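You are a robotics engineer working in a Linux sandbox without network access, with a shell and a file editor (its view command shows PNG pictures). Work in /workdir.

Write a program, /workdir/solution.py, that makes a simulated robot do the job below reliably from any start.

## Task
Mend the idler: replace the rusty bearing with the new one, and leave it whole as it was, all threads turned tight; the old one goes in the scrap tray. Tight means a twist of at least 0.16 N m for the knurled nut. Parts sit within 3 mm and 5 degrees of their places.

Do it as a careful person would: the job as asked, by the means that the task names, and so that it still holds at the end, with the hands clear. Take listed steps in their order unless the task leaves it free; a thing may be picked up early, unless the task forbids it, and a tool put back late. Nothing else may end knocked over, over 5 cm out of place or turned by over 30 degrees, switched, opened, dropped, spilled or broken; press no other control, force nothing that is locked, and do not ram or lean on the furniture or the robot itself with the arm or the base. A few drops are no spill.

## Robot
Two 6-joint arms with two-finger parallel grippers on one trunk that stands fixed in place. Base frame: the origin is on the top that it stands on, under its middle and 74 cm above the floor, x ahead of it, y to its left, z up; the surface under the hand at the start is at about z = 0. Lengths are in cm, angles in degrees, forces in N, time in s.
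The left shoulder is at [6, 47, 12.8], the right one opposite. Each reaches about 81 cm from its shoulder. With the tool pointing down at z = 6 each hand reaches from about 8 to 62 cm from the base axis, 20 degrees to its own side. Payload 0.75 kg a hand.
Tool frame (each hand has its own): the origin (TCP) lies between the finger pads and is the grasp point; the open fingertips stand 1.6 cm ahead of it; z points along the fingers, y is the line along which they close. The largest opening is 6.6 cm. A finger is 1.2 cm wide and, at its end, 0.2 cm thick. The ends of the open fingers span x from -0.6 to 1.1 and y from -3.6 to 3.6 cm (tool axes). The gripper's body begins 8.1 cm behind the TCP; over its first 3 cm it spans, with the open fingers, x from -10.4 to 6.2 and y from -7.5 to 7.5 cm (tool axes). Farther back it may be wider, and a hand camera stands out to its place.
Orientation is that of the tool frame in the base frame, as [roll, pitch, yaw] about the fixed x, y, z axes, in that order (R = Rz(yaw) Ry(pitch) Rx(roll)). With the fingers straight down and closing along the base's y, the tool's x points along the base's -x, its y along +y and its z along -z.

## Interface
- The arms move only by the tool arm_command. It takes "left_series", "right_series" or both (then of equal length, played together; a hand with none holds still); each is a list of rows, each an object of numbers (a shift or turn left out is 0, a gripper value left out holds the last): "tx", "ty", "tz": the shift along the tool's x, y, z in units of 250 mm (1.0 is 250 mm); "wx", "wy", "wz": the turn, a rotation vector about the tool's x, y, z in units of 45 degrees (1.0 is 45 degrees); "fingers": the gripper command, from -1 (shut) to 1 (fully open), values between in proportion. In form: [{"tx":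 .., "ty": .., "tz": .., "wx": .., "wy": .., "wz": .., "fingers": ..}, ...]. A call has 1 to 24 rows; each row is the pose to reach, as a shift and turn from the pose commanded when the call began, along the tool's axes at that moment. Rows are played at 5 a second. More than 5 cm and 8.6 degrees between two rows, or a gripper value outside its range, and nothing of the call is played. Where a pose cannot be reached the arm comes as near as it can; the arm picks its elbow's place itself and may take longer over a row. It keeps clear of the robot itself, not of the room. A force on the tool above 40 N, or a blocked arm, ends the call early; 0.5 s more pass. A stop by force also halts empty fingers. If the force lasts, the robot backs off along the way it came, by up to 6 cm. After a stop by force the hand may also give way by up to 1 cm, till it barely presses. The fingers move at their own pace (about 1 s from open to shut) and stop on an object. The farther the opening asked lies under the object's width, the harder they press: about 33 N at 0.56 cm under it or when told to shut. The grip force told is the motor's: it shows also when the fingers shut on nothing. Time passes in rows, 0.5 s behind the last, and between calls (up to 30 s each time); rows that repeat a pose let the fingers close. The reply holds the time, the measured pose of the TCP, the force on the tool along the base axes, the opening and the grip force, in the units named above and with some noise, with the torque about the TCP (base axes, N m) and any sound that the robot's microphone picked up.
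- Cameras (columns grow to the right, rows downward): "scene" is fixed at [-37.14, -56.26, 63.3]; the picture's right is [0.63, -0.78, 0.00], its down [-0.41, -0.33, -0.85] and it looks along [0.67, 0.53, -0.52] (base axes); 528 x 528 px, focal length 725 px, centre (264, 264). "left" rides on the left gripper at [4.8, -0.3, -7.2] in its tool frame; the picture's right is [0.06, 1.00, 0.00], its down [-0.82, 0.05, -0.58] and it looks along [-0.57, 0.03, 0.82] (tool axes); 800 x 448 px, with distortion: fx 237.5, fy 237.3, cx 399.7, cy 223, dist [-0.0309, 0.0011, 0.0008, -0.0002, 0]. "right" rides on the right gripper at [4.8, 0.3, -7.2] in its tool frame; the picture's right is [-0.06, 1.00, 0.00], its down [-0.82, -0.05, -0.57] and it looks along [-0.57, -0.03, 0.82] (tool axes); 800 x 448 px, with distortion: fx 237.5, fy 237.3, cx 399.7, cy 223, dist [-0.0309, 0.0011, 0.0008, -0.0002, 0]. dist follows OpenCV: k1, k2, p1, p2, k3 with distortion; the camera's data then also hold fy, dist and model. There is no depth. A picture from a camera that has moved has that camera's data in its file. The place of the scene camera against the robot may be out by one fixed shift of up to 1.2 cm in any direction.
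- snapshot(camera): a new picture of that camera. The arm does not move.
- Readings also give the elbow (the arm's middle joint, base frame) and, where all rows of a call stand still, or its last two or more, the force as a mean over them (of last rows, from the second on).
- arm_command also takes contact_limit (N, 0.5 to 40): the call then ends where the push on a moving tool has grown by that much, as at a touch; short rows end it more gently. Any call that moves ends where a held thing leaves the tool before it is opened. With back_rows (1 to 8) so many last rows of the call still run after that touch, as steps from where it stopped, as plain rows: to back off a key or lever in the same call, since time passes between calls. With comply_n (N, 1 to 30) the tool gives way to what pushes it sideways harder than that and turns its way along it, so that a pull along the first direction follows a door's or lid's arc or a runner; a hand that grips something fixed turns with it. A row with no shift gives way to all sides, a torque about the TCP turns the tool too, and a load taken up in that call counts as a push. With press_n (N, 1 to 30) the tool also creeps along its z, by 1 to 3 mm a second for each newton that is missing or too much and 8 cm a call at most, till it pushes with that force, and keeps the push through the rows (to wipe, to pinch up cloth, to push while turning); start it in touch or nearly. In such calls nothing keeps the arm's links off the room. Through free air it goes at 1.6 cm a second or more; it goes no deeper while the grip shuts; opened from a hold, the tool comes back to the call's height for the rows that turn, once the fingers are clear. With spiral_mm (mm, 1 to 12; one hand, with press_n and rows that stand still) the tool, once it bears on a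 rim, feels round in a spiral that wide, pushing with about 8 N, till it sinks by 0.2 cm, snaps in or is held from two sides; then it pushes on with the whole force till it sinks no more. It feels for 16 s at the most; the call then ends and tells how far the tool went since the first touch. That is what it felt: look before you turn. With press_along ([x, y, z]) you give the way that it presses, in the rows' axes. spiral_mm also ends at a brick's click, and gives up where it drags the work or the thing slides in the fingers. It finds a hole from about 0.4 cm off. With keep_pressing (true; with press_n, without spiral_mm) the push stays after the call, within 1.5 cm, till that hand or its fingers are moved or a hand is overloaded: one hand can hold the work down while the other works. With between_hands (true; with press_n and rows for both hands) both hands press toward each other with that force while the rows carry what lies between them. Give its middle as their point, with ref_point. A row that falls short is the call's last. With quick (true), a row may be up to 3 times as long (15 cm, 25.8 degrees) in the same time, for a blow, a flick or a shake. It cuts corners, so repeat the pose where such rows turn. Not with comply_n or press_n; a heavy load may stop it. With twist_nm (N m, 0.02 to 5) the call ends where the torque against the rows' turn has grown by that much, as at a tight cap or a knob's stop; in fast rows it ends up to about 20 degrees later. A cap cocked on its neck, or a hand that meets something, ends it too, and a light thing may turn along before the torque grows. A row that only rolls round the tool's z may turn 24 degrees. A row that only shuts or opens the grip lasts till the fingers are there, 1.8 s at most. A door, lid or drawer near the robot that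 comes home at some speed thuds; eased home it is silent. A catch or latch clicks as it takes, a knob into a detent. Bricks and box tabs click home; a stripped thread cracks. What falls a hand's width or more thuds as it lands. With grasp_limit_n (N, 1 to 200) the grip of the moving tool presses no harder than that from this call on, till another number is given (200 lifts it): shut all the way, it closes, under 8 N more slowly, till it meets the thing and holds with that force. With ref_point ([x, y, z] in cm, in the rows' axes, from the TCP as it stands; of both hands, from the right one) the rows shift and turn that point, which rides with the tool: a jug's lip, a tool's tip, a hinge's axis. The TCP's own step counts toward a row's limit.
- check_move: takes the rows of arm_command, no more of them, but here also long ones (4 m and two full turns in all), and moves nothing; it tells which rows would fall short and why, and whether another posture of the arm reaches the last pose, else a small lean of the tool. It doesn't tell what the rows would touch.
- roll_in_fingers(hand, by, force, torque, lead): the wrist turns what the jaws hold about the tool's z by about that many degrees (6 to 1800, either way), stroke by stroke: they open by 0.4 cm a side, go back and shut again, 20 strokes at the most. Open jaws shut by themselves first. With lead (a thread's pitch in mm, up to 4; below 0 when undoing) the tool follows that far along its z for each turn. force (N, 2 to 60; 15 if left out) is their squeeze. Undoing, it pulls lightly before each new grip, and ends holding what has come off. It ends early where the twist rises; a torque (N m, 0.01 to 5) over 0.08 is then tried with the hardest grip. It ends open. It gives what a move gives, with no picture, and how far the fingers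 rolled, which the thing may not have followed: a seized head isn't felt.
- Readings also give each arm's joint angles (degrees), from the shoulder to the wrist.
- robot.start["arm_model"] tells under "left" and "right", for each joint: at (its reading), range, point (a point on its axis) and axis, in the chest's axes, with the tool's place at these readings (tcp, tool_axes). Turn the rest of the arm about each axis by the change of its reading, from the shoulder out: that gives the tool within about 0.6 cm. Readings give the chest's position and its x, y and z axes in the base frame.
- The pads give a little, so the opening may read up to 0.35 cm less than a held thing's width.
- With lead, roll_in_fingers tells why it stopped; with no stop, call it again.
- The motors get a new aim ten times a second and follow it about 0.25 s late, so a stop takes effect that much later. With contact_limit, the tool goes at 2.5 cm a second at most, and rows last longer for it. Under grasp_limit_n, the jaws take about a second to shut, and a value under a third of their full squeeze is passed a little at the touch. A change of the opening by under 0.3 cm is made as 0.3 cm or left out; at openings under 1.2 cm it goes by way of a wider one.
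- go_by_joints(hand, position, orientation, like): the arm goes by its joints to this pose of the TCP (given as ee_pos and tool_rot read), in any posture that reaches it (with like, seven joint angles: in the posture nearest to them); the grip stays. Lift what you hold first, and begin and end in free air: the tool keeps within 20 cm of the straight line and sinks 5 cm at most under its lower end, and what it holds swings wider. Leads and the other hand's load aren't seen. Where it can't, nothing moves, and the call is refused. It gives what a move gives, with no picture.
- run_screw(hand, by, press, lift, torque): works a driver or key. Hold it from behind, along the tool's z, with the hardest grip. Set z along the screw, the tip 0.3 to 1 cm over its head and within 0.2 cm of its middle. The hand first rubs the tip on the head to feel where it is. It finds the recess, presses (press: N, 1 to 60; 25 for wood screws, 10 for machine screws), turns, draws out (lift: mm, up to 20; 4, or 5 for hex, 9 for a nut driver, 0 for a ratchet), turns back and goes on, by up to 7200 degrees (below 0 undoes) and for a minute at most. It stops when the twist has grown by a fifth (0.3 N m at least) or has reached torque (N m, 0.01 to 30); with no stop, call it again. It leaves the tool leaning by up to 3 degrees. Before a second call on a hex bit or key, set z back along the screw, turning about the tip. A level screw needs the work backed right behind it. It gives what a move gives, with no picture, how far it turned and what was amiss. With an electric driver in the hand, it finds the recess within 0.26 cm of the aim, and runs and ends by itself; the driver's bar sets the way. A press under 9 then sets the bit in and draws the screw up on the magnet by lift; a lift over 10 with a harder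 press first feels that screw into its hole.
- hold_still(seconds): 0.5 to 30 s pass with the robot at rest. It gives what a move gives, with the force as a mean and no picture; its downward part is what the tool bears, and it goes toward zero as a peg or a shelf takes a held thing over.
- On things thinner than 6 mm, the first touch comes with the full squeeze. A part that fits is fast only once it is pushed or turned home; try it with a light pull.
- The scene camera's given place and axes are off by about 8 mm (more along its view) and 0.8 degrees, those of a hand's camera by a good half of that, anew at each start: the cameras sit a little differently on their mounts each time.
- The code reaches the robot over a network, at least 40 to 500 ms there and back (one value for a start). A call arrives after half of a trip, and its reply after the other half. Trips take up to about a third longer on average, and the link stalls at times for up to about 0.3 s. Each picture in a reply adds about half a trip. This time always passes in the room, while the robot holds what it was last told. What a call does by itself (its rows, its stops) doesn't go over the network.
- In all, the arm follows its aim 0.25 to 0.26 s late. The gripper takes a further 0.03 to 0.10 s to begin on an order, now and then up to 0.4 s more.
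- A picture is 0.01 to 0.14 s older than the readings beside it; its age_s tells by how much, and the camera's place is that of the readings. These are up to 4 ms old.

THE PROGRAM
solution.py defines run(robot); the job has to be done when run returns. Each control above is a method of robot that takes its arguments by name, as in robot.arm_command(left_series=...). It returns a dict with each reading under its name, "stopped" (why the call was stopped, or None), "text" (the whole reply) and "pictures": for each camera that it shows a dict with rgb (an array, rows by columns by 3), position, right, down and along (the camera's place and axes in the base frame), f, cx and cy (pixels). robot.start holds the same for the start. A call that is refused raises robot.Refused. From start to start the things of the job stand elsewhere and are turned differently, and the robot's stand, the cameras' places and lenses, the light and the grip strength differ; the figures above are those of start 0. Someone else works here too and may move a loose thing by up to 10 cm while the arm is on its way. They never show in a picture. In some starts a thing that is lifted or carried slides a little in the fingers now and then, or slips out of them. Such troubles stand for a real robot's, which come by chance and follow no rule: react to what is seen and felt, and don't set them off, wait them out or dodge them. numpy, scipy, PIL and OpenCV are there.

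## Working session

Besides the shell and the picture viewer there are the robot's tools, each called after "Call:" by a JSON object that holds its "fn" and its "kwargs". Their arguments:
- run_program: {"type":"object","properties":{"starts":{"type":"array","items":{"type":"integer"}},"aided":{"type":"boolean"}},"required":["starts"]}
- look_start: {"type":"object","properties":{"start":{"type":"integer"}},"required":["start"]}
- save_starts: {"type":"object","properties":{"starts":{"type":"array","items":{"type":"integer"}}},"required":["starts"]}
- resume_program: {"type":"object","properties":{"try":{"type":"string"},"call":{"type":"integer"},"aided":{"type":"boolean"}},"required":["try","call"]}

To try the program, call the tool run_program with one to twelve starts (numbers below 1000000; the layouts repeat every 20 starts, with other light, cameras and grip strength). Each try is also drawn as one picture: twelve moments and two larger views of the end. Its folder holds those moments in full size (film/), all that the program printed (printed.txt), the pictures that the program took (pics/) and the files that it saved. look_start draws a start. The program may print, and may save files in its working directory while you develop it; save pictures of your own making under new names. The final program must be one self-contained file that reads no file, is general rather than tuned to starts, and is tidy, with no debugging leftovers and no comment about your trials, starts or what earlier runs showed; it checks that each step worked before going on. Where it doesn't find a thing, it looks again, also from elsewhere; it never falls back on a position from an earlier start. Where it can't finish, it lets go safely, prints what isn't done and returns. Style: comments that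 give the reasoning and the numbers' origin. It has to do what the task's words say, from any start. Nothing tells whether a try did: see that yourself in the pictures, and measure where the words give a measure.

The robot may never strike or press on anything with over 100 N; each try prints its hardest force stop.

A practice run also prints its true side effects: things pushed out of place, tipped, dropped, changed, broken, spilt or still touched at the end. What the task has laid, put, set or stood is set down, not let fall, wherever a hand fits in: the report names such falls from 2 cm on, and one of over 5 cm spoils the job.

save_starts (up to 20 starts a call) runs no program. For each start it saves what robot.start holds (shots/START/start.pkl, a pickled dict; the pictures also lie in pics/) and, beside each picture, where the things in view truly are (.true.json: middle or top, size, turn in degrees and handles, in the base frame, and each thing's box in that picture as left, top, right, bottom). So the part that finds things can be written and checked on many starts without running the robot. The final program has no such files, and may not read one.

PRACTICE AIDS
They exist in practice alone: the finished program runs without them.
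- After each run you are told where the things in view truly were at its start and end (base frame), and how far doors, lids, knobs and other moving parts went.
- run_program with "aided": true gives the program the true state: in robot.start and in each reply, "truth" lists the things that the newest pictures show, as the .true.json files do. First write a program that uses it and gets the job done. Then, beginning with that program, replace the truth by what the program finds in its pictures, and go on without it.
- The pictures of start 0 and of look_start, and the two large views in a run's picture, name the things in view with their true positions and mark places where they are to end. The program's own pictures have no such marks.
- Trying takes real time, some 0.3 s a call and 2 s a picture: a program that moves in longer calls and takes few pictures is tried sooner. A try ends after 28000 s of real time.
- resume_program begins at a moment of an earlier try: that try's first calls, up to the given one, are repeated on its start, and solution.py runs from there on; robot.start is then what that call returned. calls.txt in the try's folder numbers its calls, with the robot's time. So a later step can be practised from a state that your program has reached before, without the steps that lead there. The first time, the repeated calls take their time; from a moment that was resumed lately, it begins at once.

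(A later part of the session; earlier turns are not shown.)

View /workdir/tmp/a.png

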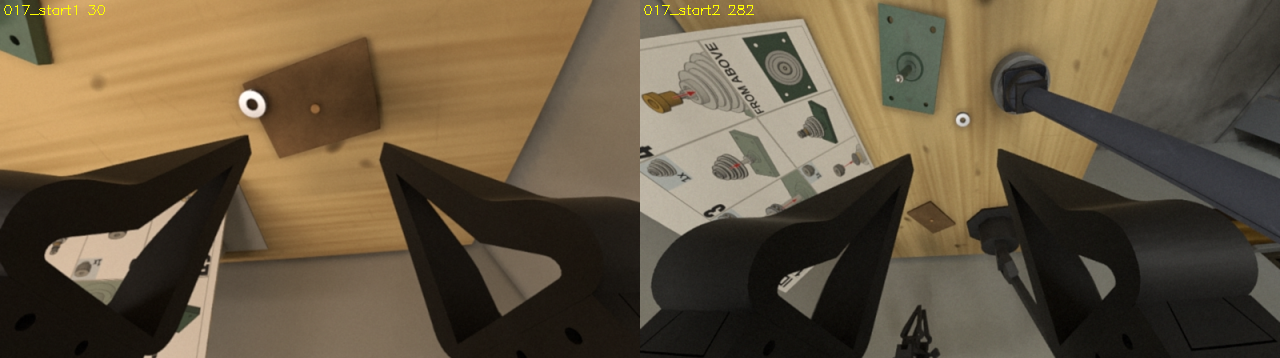

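```bash
cd /workdir && ls && wc -l src/*.py dev/*.py && cat src/a_geo.py
```

```text
dev
pics
runs
shots
solution.py
src
start0
tmp
   138 src/a_geo.py
   309 src/b_vis.py
   253 src/c_arm.py
   580 src/d_job.py
   146 dev/arm.py
    27 dev/base.py
    13 dev/build.py
     8 dev/dbg.py
    27 dev/exp1.py
    35 dev/exp2.py
    21 dev/exp3.py
    27 dev/exp4.py
    27 dev/exp5.py
    54 dev/exp6.py
    67 dev/exp7.py
    16 dev/exp8.py
    34 dev/exp9.py
   102 dev/harness.py
    44 dev/kin.py
    14 dev/lm.py
    14 dev/m2.py
    14 dev/mont.py
     6 dev/names.py
    13 dev/pm.py
    16 dev/t1.py
    12 dev/t10.py
    13 dev/t11.py
     8 dev/t12.py
    12 dev/t13.py
    27 dev/t14.py
    51 dev/t15.py
    11 dev/t16.py
    18 dev/t17.py
    22 dev/t18.py
    19 dev/t19.py
     6 dev/t2.py
     9 dev/t20.py
    52 dev/t3.py
    26 dev/t4.py
    28 dev/t5.py
    12 dev/t6.py
    27 dev/t7.py
    32 dev/t8.py
    21 dev/t9.py
     2 dev/traced.py
   153 dev/vis.py
  2566 total
"""Mend the idler: nut off, pulley stack off, swap the bearing, stack on, nut tight.

The joints are soft and their readings are some degrees out, while the parts fit
the shaft to a fraction of a millimetre. So each arm calibrates itself on the
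bracket's plate, seen by its hand camera, and measures every part it holds with
that same camera. Lengths are in cm, angles in degrees, poses are 4 x 4 matrices.
"""
from collections import namedtuple

import cv2
import numpy as np
from numpy.linalg import inv, norm
from scipy.ndimage import distance_transform_edt, gaussian_filter1d
from scipy.spatial.transform import Rotation


class Trouble(Exception):
    """A step did not work."""


# ------------------------------------------------------------------ geometry

def rx(angle):
    c, s = np.cos(np.radians(angle)), np.sin(np.radians(angle))
    return np.array([[1, 0, 0], [0, c, -s], [0, s, c]])


def ry(angle):
    c, s = np.cos(np.radians(angle)), np.sin(np.radians(angle))
    return np.array([[c, 0, s], [0, 1, 0], [-s, 0, c]])


def rz(angle):
    c, s = np.cos(np.radians(angle)), np.sin(np.radians(angle))
    return np.array([[c, -s, 0], [s, c, 0], [0, 0, 1]])


def pose(turn=None, place=(0, 0, 0)):
    M = np.eye(4)
    M[:3, 3] = place
    if turn is not None:
        M[:3, :3] = turn
    return M


def rotvec(M):
    return Rotation.from_matrix(M[:3, :3]).as_rotvec(degrees=True)


def twist(x):
    """The pose made of a shift x[:3] and a rotation vector x[3:]."""
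    return pose(Rotation.from_rotvec(x[3:], degrees=True).as_matrix(), x[:3])


def gap(A, B):
    """Shift and rotation vector from A to B, in A's axes."""
    D = inv(A) @ B
    return np.r_[D[:3, 3], rotvec(D)]


def carry(M, points):
    return np.asarray(points, float) @ M[:3, :3].T + M[:3, 3]


def raised(M, dz):
    return pose(None, [0, 0, dz]) @ M


def at_height(M, z):
    return raised(M, z - M[2, 3])


def azimuth(v):
    return np.degrees(np.arctan2(v[1], v[0]))


def wrap(angle):
    return (angle + 180) % 360 - 180


def lean(M):
    """Angle between the z axis of M and the vertical."""
    return np.degrees(np.arccos(min(1., abs(M[2, 2]))))


def pointing_down(yaw, tilt=0.):
    """Tool axes: the hand camera toward `yaw`, the fingers tilted away from it."""
    return rz(yaw) @ np.diag([1., -1, -1]) @ ry(-tilt)


# ---------------------------------------------------------------- kinematics
# Link lengths are those of robot.start["arm_model"]. The upper arm has a kink.

SHOULDER = {'left': np.array([6, 47, 12.8]), 'right': np.array([6, -47, 12.8])}
UPPER_ARM, KINK, FOREARM, HAND = 30.585, 11.227, 30.0, 19.98
ROLL_LIMIT = 166  # the wrist rolls to 170 either way


def links(side, q):
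    frames = [pose(rz(q[0]), SHOULDER[side])]
    for step in (pose(ry(q[1])), pose(ry(q[2]), ry(KINK) @ [0, 0, UPPER_ARM]), pose(rz(q[3])),
                 pose(ry(q[4]), [0, 0, FOREARM]), pose(rz(q[5]), [0, 0, HAND])):
        frames.append(frames[-1] @ step)
    return frames


def forward(side, q):
    return links(side, q)[-1]


def jacobian(side, q):
    """Shift and turn of the TCP in base axes for one degree of each joint."""
    frames = links(side, q)
    J = np.zeros((6, 6))
    for i, (F, k) in enumerate(zip(frames, (2, 1, 1, 2, 1, 2))):
        J[:, i] = np.r_[np.radians(np.cross(F[:3, k], frames[-1][:3, 3] - F[:3, 3])), F[:3, k]]
    return J


def backward(side, M):
    """Joint angles, elbow up, that put the TCP at M."""
    wrist = M[:3, 3] - HAND * M[:3, 2] - SHOULDER[side]
    d = norm(wrist)

    def corner(a, b, opposite):
        return np.degrees(np.arccos(np.clip((a * a + b * b - opposite ** 2) / (2 * a * b), -1, 1)))

    q0 = azimuth(wrist)
    q1 = azimuth([wrist[2], norm(wrist[:2])]) - corner(UPPER_ARM, d, FOREARM) - KINK
    q2 = 180 - corner(UPPER_ARM, FOREARM, d) + KINK
    W = (rz(q0) @ ry(q1 + q2)).T @ M[:3, :3]
    return np.array([q0, q1, q2, azimuth(W[:, 2]), np.degrees(np.arccos(W[2, 2])),
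                     azimuth([-W[2, 0], W[2, 1]])])


def read_pose(reply, side):
    turn = Rotation.from_euler('xyz', reply[side + '_tool_rot'], degrees=True)
    return pose(turn.as_matrix(), reply[side + '_ee_pos'])
```

```bash
cd /workdir && cat src/b_vis.py
```

```text
# ---------------------------------------------------------------- the things
# Sizes were measured with the hand cameras. A part's frame lies in the middle of
# its underside. `rings` are its sharp circular edges as (radius, height), `solid`
# the cylinders (radius, from, to) that can hide them, `grip` the height of the
# fingertips when it is held, `width` the opening read then, and `seat` the height
# of its underside on the shaft.

Part = namedtuple('Part', 'name rings solid grip width seat colour')
NUT = Part('nut', [(1.365, 1.53), (.405, 1.53)], [(1.365, .5, 1.53)], .6, 2.55, 10.1, 'grey')
NEW = Part('new bearing', [(1.48, 1.1), (.62, 1.1)], [(1.48, 0, 1.1)], .25, 2.85, 2.8, 'grey')
OLD = NEW._replace(name='rusty bearing', colour='red')
STACK = Part('pulley', [(4.41, 1.42), (3.635, 2.87), (2.81, 4.12), (1.605, 6.17)],
             [(4.41, 0, 1.42), (3.635, 1.42, 2.87), (2.81, 2.87, 4.12), (1.605, 4.12, 6.17)], 4.35, 3.28, 3.9, 'grey')

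PLATE, BOARD, TRAY = (8., 5.2, 1.65), (7., 5., .9), (6., 4.5, 2.6)  # half length, half width, top
PLATE_FOOT = .38  # the plate's sides end this far above the table
PLATE_HOLES = [(a * 6.2, b * 3.4) for a in (-1, 1) for b in (-1, 1)]
SHAFT = [(2.2, 1.65, 2.8), (.6, 2.8, 10.9)]
SHAFT_STEP, STUD_TOP = 9.8, 10.9

# Outline of the +y finger's end as the hand camera sees it, in tool axes with the
# jaws shut, and the middle of the fingertips, which is the point that is steered.
FINGER = np.array([[1.37, 1.64, -1.44], [.89, .01, 1.56], [-.11, -.01, 1.40], [-1.21, .30, -1.48]])
TIP = np.array([.38, 0, 1.5])


# -------------------------------------------------------------------- vision
# In this section M is always the pose of the thing in the camera's frame.

class Picture:
    """A picture with its lens. Colours are judged against the table's wood,
    which takes out the camera's colour cast and the light's strength."""

    def __init__(self, data):
        self.image = data['rgb'].astype(np.float32)
        U, _, Vt = np.linalg.svd(np.array([data['right'], data['down'], data['along']], float).T)
        self.told = pose(U @ Vt, data['position'])
        self.focal = np.array([data['f'], data.get('fy', data['f'])])
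        self.centre = np.array([data['cx'], data['cy']])
        self.distortion = np.array(data.get('dist', np.zeros(5)), float)
        self.blind = np.zeros(self.image.shape[:2], np.uint8)
        some = self.image[::3, ::3].reshape(-1, 3) + 1
        red, yellow = np.log(some[:, 0] / some[:, 1]), np.log(some[:, 1] / some[:, 2])
        wooden = (yellow > .35) & (yellow < 1) & (red > .05) & (red < .45) & (some[:, 0] > 70)
        self.wood = np.median(some[wooden], 0) if wooden.sum() > 50 else np.array([150., 120, 75])

    def tones(self, rgb):
        """Brightness, redness and yellowness as logarithms; wood has 0 for each."""
        L = np.log((np.maximum(rgb, 0) + 3) / (self.wood + 3))
        return L[..., 1], L[..., 0] - L[..., 1], L[..., 1] - L[..., 2]

    def project(self, P):
        z = np.maximum(P[..., 2], 1e-3)
        x, y = P[..., 0] / z, P[..., 1] / z
        k1, k2, p1, p2, k3 = self.distortion
        r2 = np.minimum(x * x + y * y, 6)
        g = 1 + r2 * (k1 + r2 * (k2 + r2 * k3))
        return np.stack([x * g + 2 * p1 * x * y + p2 * (r2 + 2 * x * x),
                         y * g + 2 * p2 * x * y + p1 * (r2 + 2 * y * y)], -1) * self.focal + self.centre

    def sample(self, uv):
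        uv = uv.astype(np.float32)
        return cv2.remap(self.image, uv[..., 0], uv[..., 1], cv2.INTER_CUBIC, borderMode=cv2.BORDER_REPLICATE)

    def shows(self, uv, margin=4):
        """Which of these pixels lie in the picture and not behind the fingers."""
        rows, columns = self.blind.shape
        u, v = np.clip(uv[..., 0], 0, columns - 1), np.clip(uv[..., 1], 0, rows - 1)
        return ((u > margin) & (u < columns - 1 - margin) & (v > margin) & (v < rows - 1 - margin)
                & (self.blind[v.astype(int), u.astype(int)] == 0))

    def blank_fingers(self, mount, opening):
        for sign in (-1, 1):
            outline = np.vstack([[1.9, 3.3, -4.3], FINGER, [-2.1, .5, -4.]])
            uv = self.project(carry(inv(mount), (outline + [0, opening / 2, 0]) * [1, sign, 1]))
            edge = self.centre[0] + sign * 900
            cv2.fillPoly(self.blind, [np.int32(np.r_[uv, [[uv[-1, 0], 600], [edge, 600], [edge, uv[0, 1]]]])], 1)
        self.blind = cv2.dilate(self.blind, np.ones((7, 7), np.uint8))

    def plan(self, M, z, half, cell):
        """The plane at height z of frame M seen from above: its tones, which cells
        the picture shows, and the cells' coordinates along either axis."""
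        grid = np.arange(-half, half + cell / 2, cell)
        X, Y = np.meshgrid(grid, grid)
        P = carry(M, np.stack([X, Y, np.full_like(X, z)], -1))
        uv = self.project(P)
        seen = self.shows(uv, 1) & (P[..., 2] > .3 * norm(P, axis=-1))
        return self.tones(cv2.GaussianBlur(self.sample(uv), (0, 0), .8)), seen, grid


def painted(tones, colour):
    """Which pixels have this colour; each limit lies midway between neighbours."""
    bright, red, yellow = tones
    green = (.5 * yellow - red > .14) & (bright > -1.5)
    if colour == 'green':
        return green
    if colour == 'red':
        return (red > .3) & (bright > -2.3)
    if colour == 'grey':
        return (yellow < -.22) & (red < .1) & (bright > -1.4) & ~green
    warm = (red > -.12) & (red < .25) & (yellow > -.15)
    if colour == 'brown':
        return warm & (red > .03) & (bright < -.35)
    return warm & (bright > -.9)


def blurred(mask, kernel):
    """The share of the kernel that the mask fills, for every place."""
    kernel = kernel.astype(np.float32)
    return cv2.filter2D(mask.astype(np.float32), -1, kernel / kernel.sum(), borderType=cv2.BORDER_CONSTANT)


def find_slab(picture, M, size, colour, half, yaws, cell=.25):
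    """Place and yaw, in frame M, of a coloured oblong with wood round it, and a
    score that is 1 where all of that is seen."""
    length, width, top = size
    tones, seen, grid = picture.plan(M, top, half, cell)
    own = seen & painted(tones, colour)
    sign = own * 1. - (seen & painted(tones, 'wood') & ~own)
    X, Y = np.meshgrid(*[cell * np.arange(-(11 // cell), 11 // cell + 1)] * 2)
    best = -np.inf, None
    for yaw in yaws:
        u, v = np.abs(np.tensordot(rz(yaw)[:2, :2].T, [X, Y], 1))
        inner = (u < length) & (v < width)
        rim = (u < length + 1.2) & (v < width + 1.2) & ~inner
        score = .7 * blurred(sign, inner) - .3 * blurred(sign, rim)
        i, j = np.unravel_index(score.argmax(), score.shape)
        if score[i, j] > best[0]:
            best = score[i, j], pose(rz(yaw), [grid[j], grid[i], 0])
    return best[::-1]


def circle(radius, z, count, middle=(0, 0)):
    """Points and tangents of a level circle."""
    a = np.arange(count) * 2 * np.pi / count
    c, s, flat = np.cos(a), np.sin(a), np.zeros(count)
    return np.c_[middle[0] + radius * c, middle[1] + radius * s, flat + z], np.c_[-s, c, flat]


def hidden(P, eye, cylinders, grow=0.):
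    """Which points the cylinders round the z axis hide from the eye."""
    d = eye - P
    d[np.abs(d[:, 2]) < 1e-9, 2] = 1e-9
    nearest = -(P[:, :2] * d[:, :2]).sum(1) / np.maximum((d[:, :2] ** 2).sum(1), 1e-9)
    out = np.zeros(len(P), bool)
    for radius, low, high in cylinders:
        ends = np.sort([(low + .01 - P[:, 2]) / d[:, 2], (high - .01 - P[:, 2]) / d[:, 2]], 0).clip(0, 1)
        t = np.clip(nearest, *ends)
        out |= (ends[1] > ends[0]) & (norm(P[:, :2] + t[:, None] * d[:, :2], axis=1) < radius + grow - .002)
    return out


def across(picture, M, P, tangents):
    """Pixels of edge points, and the edge's normal there."""
    uv = picture.project(carry(M, P))
    t = picture.project(carry(M, P + .01 * tangents)) - uv
    return uv, np.c_[-t[:, 1], t[:, 0]] / (norm(t, axis=1)[:, None] + 1e-12)


def find_edges(picture, M, P, tangents, span, strength):
    """Looks `span` pixels to either side of each edge point for the peak of
    strength(colours, their slope). Gives its pixel, the normal and its height."""
    uv, n = across(picture, M, P, tangents)
    s = np.arange(-span - 4, span + 4.01, .5)
    line, along = uv[:, None] + s[None, :, None] * n[:, None], n[:, None, ::-1] * [1, -1]
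    colours = sum(picture.sample(line + k * along) for k in (-.8, 0, .8)) / 3
    g = strength(colours, 2 * gaussian_filter1d(colours, 1.2, axis=1, order=1))
    peak = (g >= np.roll(g, 1, 1)) & (g >= np.roll(g, -1, 1)) & (np.abs(s) <= span)
    k = np.where(peak, g * np.exp(-.5 * (s / (1.2 * span)) ** 2), -1e9).argmax(1).clip(1, len(s) - 2)
    i = np.arange(len(P))
    a, b, c = g[i, k - 1], g[i, k], g[i, k + 1]
    offset = s[k] + .5 * np.clip(.5 * (a - c) / np.minimum(a - 2 * b + c, -1e-6), -.5, .5)
    return uv + offset[:, None] * n, n, b * peak[i, k]


def brighter(colours, slope):
    return slope[..., 0]


def any_change(colours, slope):
    return norm(slope, axis=2) / (norm(colours.mean(1), axis=1)[:, None] + 25)


def align(picture, M, P, pixels, normals, span, guess, weight):
    """Robust least squares: the pose that brings the points P onto the edges found,
    held toward `guess` by `weight`. Also the misses and the pose's information."""
    def misses(M):
        return ((picture.project(carry(M, P)) - pixels) * normals).sum(1)

    for _ in range(4):
        r = misses(M)
        J = np.array([(misses(M @ step) - r) / 1e-3 for step in SMALL_STEPS]).T
        w = 1 / max(span / 4, .6) ** 2 / (1 + (r / max(span / 6, .3)) ** 2)
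        information = J.T @ (J * w[:, None])
        M = M @ twist(-np.linalg.solve(information + weight, J.T @ (w * r) + weight @ gap(guess, M)))
    return M, np.abs(misses(M)), information


SMALL_STEPS = [twist(e * 1e-3) for e in np.eye(6)]


def within(*spread):
    return np.diag(1 / np.array(spread, float) ** 2)


def fit_plate(picture, M, guess, weight, spans, cylinders):
    """Fits the bracket's outline and its four holes. Gives the pose, its
    information, and whether enough of the outline was found."""
    def green_to_wood(colours, slope):
        _, red, yellow = picture.tones(gaussian_filter1d(colours, 1.5, axis=1))
        fits = (np.roll(red, 6, 1) < -.17) & (np.roll(red, -5, 1) > -.12) & (np.roll(yellow, -5, 1) > -.15)
        return slope[..., 0] * fits

    def clear(P, grow):
        return ~hidden(P, eye, cylinders, grow) & picture.shows(picture.project(carry(M, P)))

    for span in spans:
        eye, P, tangents = inv(M)[:3, 3], [], []
        for k in range(4):
            out, half = PLATE[k % 2], PLATE[1 - k % 2]
            normal, along = rz(90 * k).T[:2]
            # A side that faces the camera meets the wood at its foot.
            z = PLATE_FOOT if eye @ normal > out else PLATE[2]
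            s = np.arange(.4 - half, half - .39, .3)
            P.append(normal * out + s[:, None] * along + [0, 0, z])
            tangents.append(np.tile(along, (len(s), 1)))
        P, tangents = np.vstack(P), np.vstack(tangents)
        due = clear(P, .25)
        if due.sum() < 25:
            return M, None, False
        pixels, normals, strength = find_edges(picture, M, P[due], tangents[due], span, green_to_wood)
        good = (strength > 3) & picture.shows(pixels)
        found = [(P[due][good], pixels[good], normals[good])]
        for hole in PLATE_HOLES if span <= 3 else ():
            P, tangents = circle(.44, PLATE[2], 8, hole)
            if clear(P, .15).all():
                pixels, normals, strength = find_edges(picture, M, P, tangents, 1.5, lambda c, slope: slope[..., 1])
                if strength.min() > 5:
                    found.append((P, pixels, normals))
        M, miss, information = align(picture, M, *map(np.vstack, zip(*found)), span, guess, weight)
    return M, information, (miss[:good.sum()] < .6).sum() >= max(25, .6 * due.sum())


def outline(picture, M, part):
    """The points of a part's rings that can be seen, with their tangents."""
    P, tangents = map(np.vstack, zip(*(circle(r, z, int(16 + 20 * min(r, 2))) for r, z in part.rings)))
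    seen = ~hidden(P, inv(M)[:3, 3], part.solid) & picture.shows(picture.project(carry(M, P)))
    return P[seen], tangents[seen]


def fit_part(picture, part, guess, spread, search=0.):
    """Fits a part's rings, first trying level shifts of up to `search` cm.
    Gives the pose and the share of the visible rings that lies on edges."""
    M = guess
    P, tangents = outline(picture, M, part)
    if len(P) < 25:
        return M, 0.
    if search:
        pixel = norm(M[:3, 3]) / picture.focal[0]
        grid = np.arange(-search, search + pixel, max(1.5 * pixel, search / 20))
        shifts = np.array([[x, y, 0] for x in grid for y in grid])
        n, uv = across(picture, M, P, tangents)[1], picture.project(carry(M, P + shifts[:, None]))
        a, b = picture.sample(uv + 1.5 * n), picture.sample(uv - 1.5 * n)
        score = np.minimum(norm(a - b, axis=2) / (norm(a + b, axis=2) + 50), .15).mean(1)
        M = M @ pose(None, shifts[score.argmax()])
    for span in (4, 2.5, 1.5):
        P, tangents = outline(picture, M, part)
        if len(P) < 25:
            return M, 0.
        pixels, normals, strength = find_edges(picture, M, P, tangents, span, any_change)
        good = strength > .04
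        M, miss, _ = align(picture, M, P[good], pixels[good], normals[good], span, guess, within(*spread))
    return M, np.exp(-.5 * (miss / .45) ** 2).sum() / len(P)


def find_blobs(picture, M, part, half, cell=.25):
    """Places in frame M where a disc of the part's colour stands out, best first."""
    radius, _, top = part.solid[0]
    tones, seen, grid = picture.plan(M, top, half, cell)
    mask = seen & painted(tones, part.colour)
    r = np.hypot(*np.meshgrid(*[cell * np.arange(-((radius + 1.5) // cell), (radius + 1.5) // cell + 1)] * 2))
    score = blurred(mask, (r < radius) & (r > .4 * radius)) - blurred(mask, (r > radius + .4) & (r < radius + 1.3))
    peaks = np.argwhere((score == cv2.dilate(score, np.ones((9, 9)))) & (score > .25))
    return [np.array([grid[j], grid[i], 0]) for i, j in sorted(peaks, key=lambda p: -score[tuple(p)])[:6]]


def fit_fingers(picture, mount, opening):
    """Corrects the camera's place on the gripper from the fingers' outline, dark
    against the table. Gives None where the outline isn't clear."""
    P, tangents = [], []
    for sign in (-1, 1):
        V = (FINGER + [0, opening / 2, 0]) * [1, sign, 1]
        for k, stretch in enumerate(((.35, .92, 16), (.2, .8, 8), (.08, .8, 16))):
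            d = V[k + 1] - V[k]
            P.append(V[k] + np.linspace(*stretch)[:, None] * d)
            tangents.append(np.tile(sign * d / norm(d), (stretch[2], 1)))
    P, tangents, M = np.vstack(P), np.vstack(tangents), inv(mount)
    grid = np.arange(-1.5, 1.51, .15)
    shifts = np.array(np.meshgrid(grid, grid, grid[::2])).reshape(3, -1).T
    n, uv = across(picture, M, P, tangents)[1], picture.project(carry(M, P)[None] + shifts[:, None])
    a, b = picture.sample(uv + 3 * n)[..., 0], picture.sample(uv - 3 * n)[..., 0]
    M = pose(None, shifts[np.clip((a - b) / (a + b + 20), -.25, .25).mean(1).argmax()]) @ M
    for span in (5, 3, 2):
        pixels, normals, strength = find_edges(picture, M, P, tangents, span, brighter)
        good = strength > 4
        M, miss, _ = align(picture, M, P[good], pixels[good], normals[good], span, M, within(9, 9, 9, 1e-4, 1e-4, 1e-4))
    return inv(M) if (miss < .7).sum() > .72 * len(P) else None
```

```bash
cd /workdir && cat src/c_arm.py
```

```text
# ------------------------------------------------------------------- one arm

class Slipped(Trouble):
    """The held part has left the fingers."""


class Arm:
    """One arm, steered by where its fingertips truly are.

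    A Kalman filter on sightings of the bracket estimates `errors`: 0-5 the joints'
    zero offsets, 6-8 the camera's turn on its mount, 9 the hand's length, 10-15 the
    shift and turn that remain in the present posture, 16-18 the bracket's shift and
    yaw. The joints trail their commands by gravity and friction; `lag` leads them
    by as much, so it has to know the `way` that each joint last turned.
    """
    POSTURE = np.array([.1, .1, .1, .15, .15, .15])
    SPRING = np.radians([43, 265, 227, 10, 37, 10])  # N m for a degree between command and reading
    REACH = 59.3  # shoulder to wrist; the elbow is straight at 60.6

    def __init__(self, robot, side):
        self.robot, self.side = robot, side
        self.part = self.held = self.anchor = self.sighted_at = None
        self.load = 0.
        self.way = np.array([0, 1, 1, 0, 0, 0.])
        self.take(robot.start)
        self.resync()
        self.mount = inv(read_pose(robot.start, side)) @ Picture(robot.start['pictures'][side]).told
        self.errors = np.zeros(19)
        self.errors[9] = .15
        self.doubt = np.diag(np.r_[1, .5, .5, 2.2, 2.2, 2.2, .35, .35, .1, .15, self.POSTURE, 2, 2, 6] ** 2)

    # Where things are

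    def tool(self, errors=None):
        e = self.errors if errors is None else errors
        M = forward(self.side, self.q + e[:6]) @ pose(None, TIP + [0, 0, e[9]])
        return pose(twist(e[10:16])[:3, :3] @ M[:3, :3], M[:3, 3] + e[10:13])

    def lens(self, errors=None):
        e = self.errors if errors is None else errors
        return twist(np.r_[0, 0, 0, e[6:9]]) @ pose(None, -TIP) @ self.mount

    def camera(self, errors=None):
        return self.tool(errors) @ self.lens(errors)

    def bracket(self, errors=None):
        e = self.errors if errors is None else errors
        return self.anchor @ pose(rz(e[18]), [e[16], e[17], 0])

    def on_shaft(self, z):
        return pose(None, self.bracket()[:3, 3] + [0, 0, z])

    def joints_for(self, M):
        e = self.errors
        M = pose(twist(e[10:16])[:3, :3].T @ M[:3, :3], M[:3, 3] - e[10:13])
        return backward(self.side, M @ pose(None, -TIP - [0, 0, e[9]])) - e[:6]

    def heading(self, place):
        """The yaw at which the wrist is in the middle of its roll."""
        return azimuth(SHOULDER[self.side][:2] - place[:2])

    def reaches(self, M, spare=0.):
        elbow = np.radians(self.joints_for(M)[2] - KINK)
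        return elbow > 0 and (UPPER_ARM + FOREARM) * np.cos(elbow / 2) < self.REACH - spare

    def leaned_in(self, M, spare=0.):
        """M, turned about the fingertips as far as it takes to reach it."""
        axis = rz(self.heading(M[:3, 3])) @ [0, 1, 0]
        for tilt in range(0, 46):
            leaned = pose(twist(np.r_[0, 0, 0, tilt * axis])[:3, :3] @ M[:3, :3], M[:3, 3])
            if self.reaches(leaned, spare):
                return leaned
        raise Trouble(f'the {self.side} arm cannot reach {np.round(M[:3, 3])}')

    # Seeing

    def snap(self):
        picture = Picture(self.robot.snapshot(camera=self.side)['pictures'][self.side])
        picture.blank_fingers(self.mount, self.opening)
        return picture

    def sight(self, picture, cylinders, moved=.03, start=None):
        """Updates `errors` from the bracket's plate, which may have slid by about
        `moved` since it was last seen. Tells whether the plate was found."""
        if self.sighted_at is not None:
            # What was learnt about one posture fades over some 25 cm of travel.
            keep = np.exp(-.03 - norm(gap(self.sighted_at, self.tool()) * [1, 1, 1, .2, .2, .2]) / 25)
            fade = np.r_[np.ones(10), np.full(6, keep), np.ones(3)]
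            self.errors, self.doubt = self.errors * fade, self.doubt * np.outer(fade, fade)
            self.doubt[10:16, 10:16] += np.diag(self.POSTURE ** 2) * (1 - keep ** 2)
        self.sighted_at = self.tool()
        doubt = self.doubt + np.diag(np.r_[np.zeros(16), moved, moved, 8 * moved] ** 2)

        def expected(errors):
            return inv(self.camera(errors)) @ self.bracket(errors)

        guess = expected(self.errors)
        J = np.array([gap(guess, expected(self.errors + e * 1e-3)) / 1e-3 for e in np.eye(19)]).T
        S = J @ doubt @ J.T
        start, spans = (guess, (6, 3, 2)) if start is None else (start, (10, 6, 3, 2))
        M, information, found = fit_plate(picture, start, guess, inv(S), spans, cylinders)
        if found:
            gain = doubt @ J.T @ inv(S)
            for _ in range(3):
                self.errors = self.errors + gain @ gap(expected(self.errors), M)
            self.doubt = doubt - gain @ (S - inv(inv(S) + information)) @ gain.T
        return found

    # Commands

    def take(self, reply):
        self.q = backward(self.side, read_pose(reply, self.side))
        self.opening, self.stopped = reply[self.side + '_opening'], reply.get('stopped')
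        self.twist = reply[self.side + '_wrist_torque'][2]

    def check_grip(self):
        if self.part and self.opening < self.part.width - .5:
            name, self.part, self.load = self.part.name, None, 0.
            self.resync()
            raise Slipped(f'the {name} slipped out of the {self.side} hand')

    def give(self, q):
        """Degrees by which the joints give way to 1 N pulling the hand down."""
        return np.degrees(jacobian(self.side, q)[2]) / 100 / self.SPRING

    def lag(self, q, way):
        """Command minus reading, measured in slow moves of each joint both ways."""
        back = np.array([-.16, -1.4 - 1.6 * np.sin(np.radians(q[1] + KINK)), -.85, -.17, -.25, -.22])
        forth = np.array([.16, -.12, .08, .17, .25, .22])
        return (back + forth) / 2 + way * (forth - back) / 2 + self.load * self.give(q)

    def resync(self):
        self.command = self.q + self.lag(self.q, self.way)

    def call(self, rows, **options):
        self.take(self.robot.arm_command(**{self.side + '_series': rows}, **options))
        if self.stopped:
            self.resync()
        self.check_grip()

    def send(self, commands, quick=False):
        """Plays joint commands, with rows put between where a step would be refused."""
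        path, last = [], self.command
        for q in commands:
            step = gap(forward(self.side, last), forward(self.side, q))
            count = int(max(norm(step[:3]) / 4.5, norm(step[3:]) / (24 if quick else 8))) + 1
            path += list(np.linspace(last, q, count + 1)[1:])
            last = q
        for first in range(0, len(path), 24):
            origin = forward(self.side, self.command)
            steps = [gap(origin, forward(self.side, q)) / [25, 25, 25, 45, 45, 45] for q in path[first:first + 24]]
            self.command = path[first:first + 24][-1]
            self.call([dict(zip(('tx', 'ty', 'tz', 'wx', 'wy', 'wz'), step.tolist())) for step in steps], quick=quick)
            if self.stopped:
                return
        if np.abs(self.command - self.q).max() > 8:
            self.resync()

    def play(self, poses, free=True):
        """Takes the fingertips through these poses. In free air, a miss at the end
        means that the command is not where it was thought to be."""
        commands, last, command, run = [], self.q, self.command, np.zeros(6)
        for q in map(self.joints_for, poses):
            q[5] = np.clip(last[5] + wrap(q[5] - last[5]), -ROLL_LIMIT, ROLL_LIMIT)
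            moves = np.abs(q - last) > .02
            way = np.where(moves, np.sign(q - last), self.way)
            run = np.where(way == self.way, run, 0) + np.abs(q - last) * moves
            self.way, last = way, np.where(moves, q, last)
            command = np.where(moves, q + self.lag(q, way), command)
            command[2] = max(command[2], KINK + 6)
            commands.append(command)
        self.send(commands + [command])
        if free and not self.stopped:
            miss = self.q + self.lag(self.q, self.way) - self.command
            self.command = np.clip(self.command + miss * (run > .3) * np.where(np.abs(miss) > .5, .8, .3),
                                   self.q + self.lag(self.q, -1) - .5, self.q + self.lag(self.q, 1) + .5)

    def line(self, A, B, step):
        """Poses from A to B, easing in and out. The roll goes the way round that
        stays within the wrist's range."""
        rolls = [self.joints_for(M)[5] for M in (A, B)]
        A, B = A @ pose(rz(-rolls[0])), B @ pose(rz(-rolls[1]))
        d = gap(A, B)
        count = int(max(norm(d[:3]) / step, (norm(d[3:]) + abs(rolls[1] - rolls[0])) / 7)) + 1
        shares = np.arange(1, count + 1) / count
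        if count > 2:
            shares = np.r_[.4 / count, shares[:-1], 1 - .45 / count, 1 - .15 / count, 1]
        return [A @ twist(d * k) @ pose(rz(rolls[0] + k * (rolls[1] - rolls[0]))) for k in shares]

    def move(self, goal, step=1., free=True):
        self.play(self.line(self.tool(), goal, step), free)

    def settle(self, goal, level=.05, upright=.12, tries=6):
        """Nudges the fingertips to within `level` sideways and `upright` in height."""
        for _ in range(tries):
            miss = gap(self.tool(), goal)
            if norm(miss[:2]) < level and abs(miss[2]) < upright and norm(miss[3:5]) < 15 * level:
                return
            self.nudge(goal, upright)

    def nudge(self, goal, upright):
        """Each joint that is stirred adds scatter, more so if it has to turn back,
        so the set of joints with the least expected miss is chosen."""
        weight = np.array([1, 1, .06 / upright, .08, .08, .03])
        J, now = jacobian(self.side, self.q) * weight[:, None], self.tool()
        miss = np.r_[goal[:3, 3] - now[:3, 3], rotvec(goal @ inv(now))] * weight
        options = []
        for choice in range(1, 64):
            used, d = (choice >> np.arange(6) & 1) > 0, np.zeros(6)
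            d[used] = np.linalg.solve(J[:, used].T @ J[:, used] + 3e-4 * np.eye(used.sum()), J[:, used].T @ miss)
            scatter = np.where(np.sign(d) == self.way, 1, 1.5) * [.06, .09, .1, .07, .12, .1] * used
            options.append((norm(J @ d - miss) ** 2 + norm(J * scatter) ** 2, choice, d))
        d = min(options)[2]
        way = np.where(d != 0, np.sign(d), self.way)
        change = .85 * d + .9 * (self.lag(self.q, way) - self.lag(self.q, self.way))
        self.way = way
        self.send([self.command + k * change for k in (.7, 1, 1)])

    def lower(self, goal, step=.15, slack=.22):
        """Goes down to the goal in steps. Tells whether something bore the hand first."""
        z = self.tool()[2, 3]
        while z > goal[2, 3] + .01:
            z = max(z - step, goal[2, 3])
            self.play([at_height(goal, z)], free=False)
            if self.stopped or self.tool()[2, 3] > z + slack:
                return True
        return False

    def roll(self, by, step=20., **options):
        """Turns the last joint alone, clockwise from above, and tells how far it went."""
        before = self.q[5]
        by = np.clip(before + by, -ROLL_LIMIT, ROLL_LIMIT) - before
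        count = min(int(abs(by) / step) + 1, 23)
        self.command = self.command + [0, 0, 0, 0, 0, by]
        self.way[5] = np.sign(by)
        self.call([dict(wz=float(by * min(k / count, 1) / 45)) for k in range(1, count + 2)], **options)
        return self.q[5] - before

    def jaws(self, width, **options):
        self.call([dict(fingers=float(np.clip(width / 3.3 - 1, -1, 1)))] * 3, **options)

    def grip(self, part, newtons):
        """Shuts on a part, and tells whether the jaws stopped at its width."""
        self.jaws(0, grasp_limit_n=newtons)
        self.part = part if abs(self.opening - part.width) < .3 else None
        return self.part is not None

    def release(self, width):
        self.part = None
        self.jaws(width)
        self.load = 0.
```

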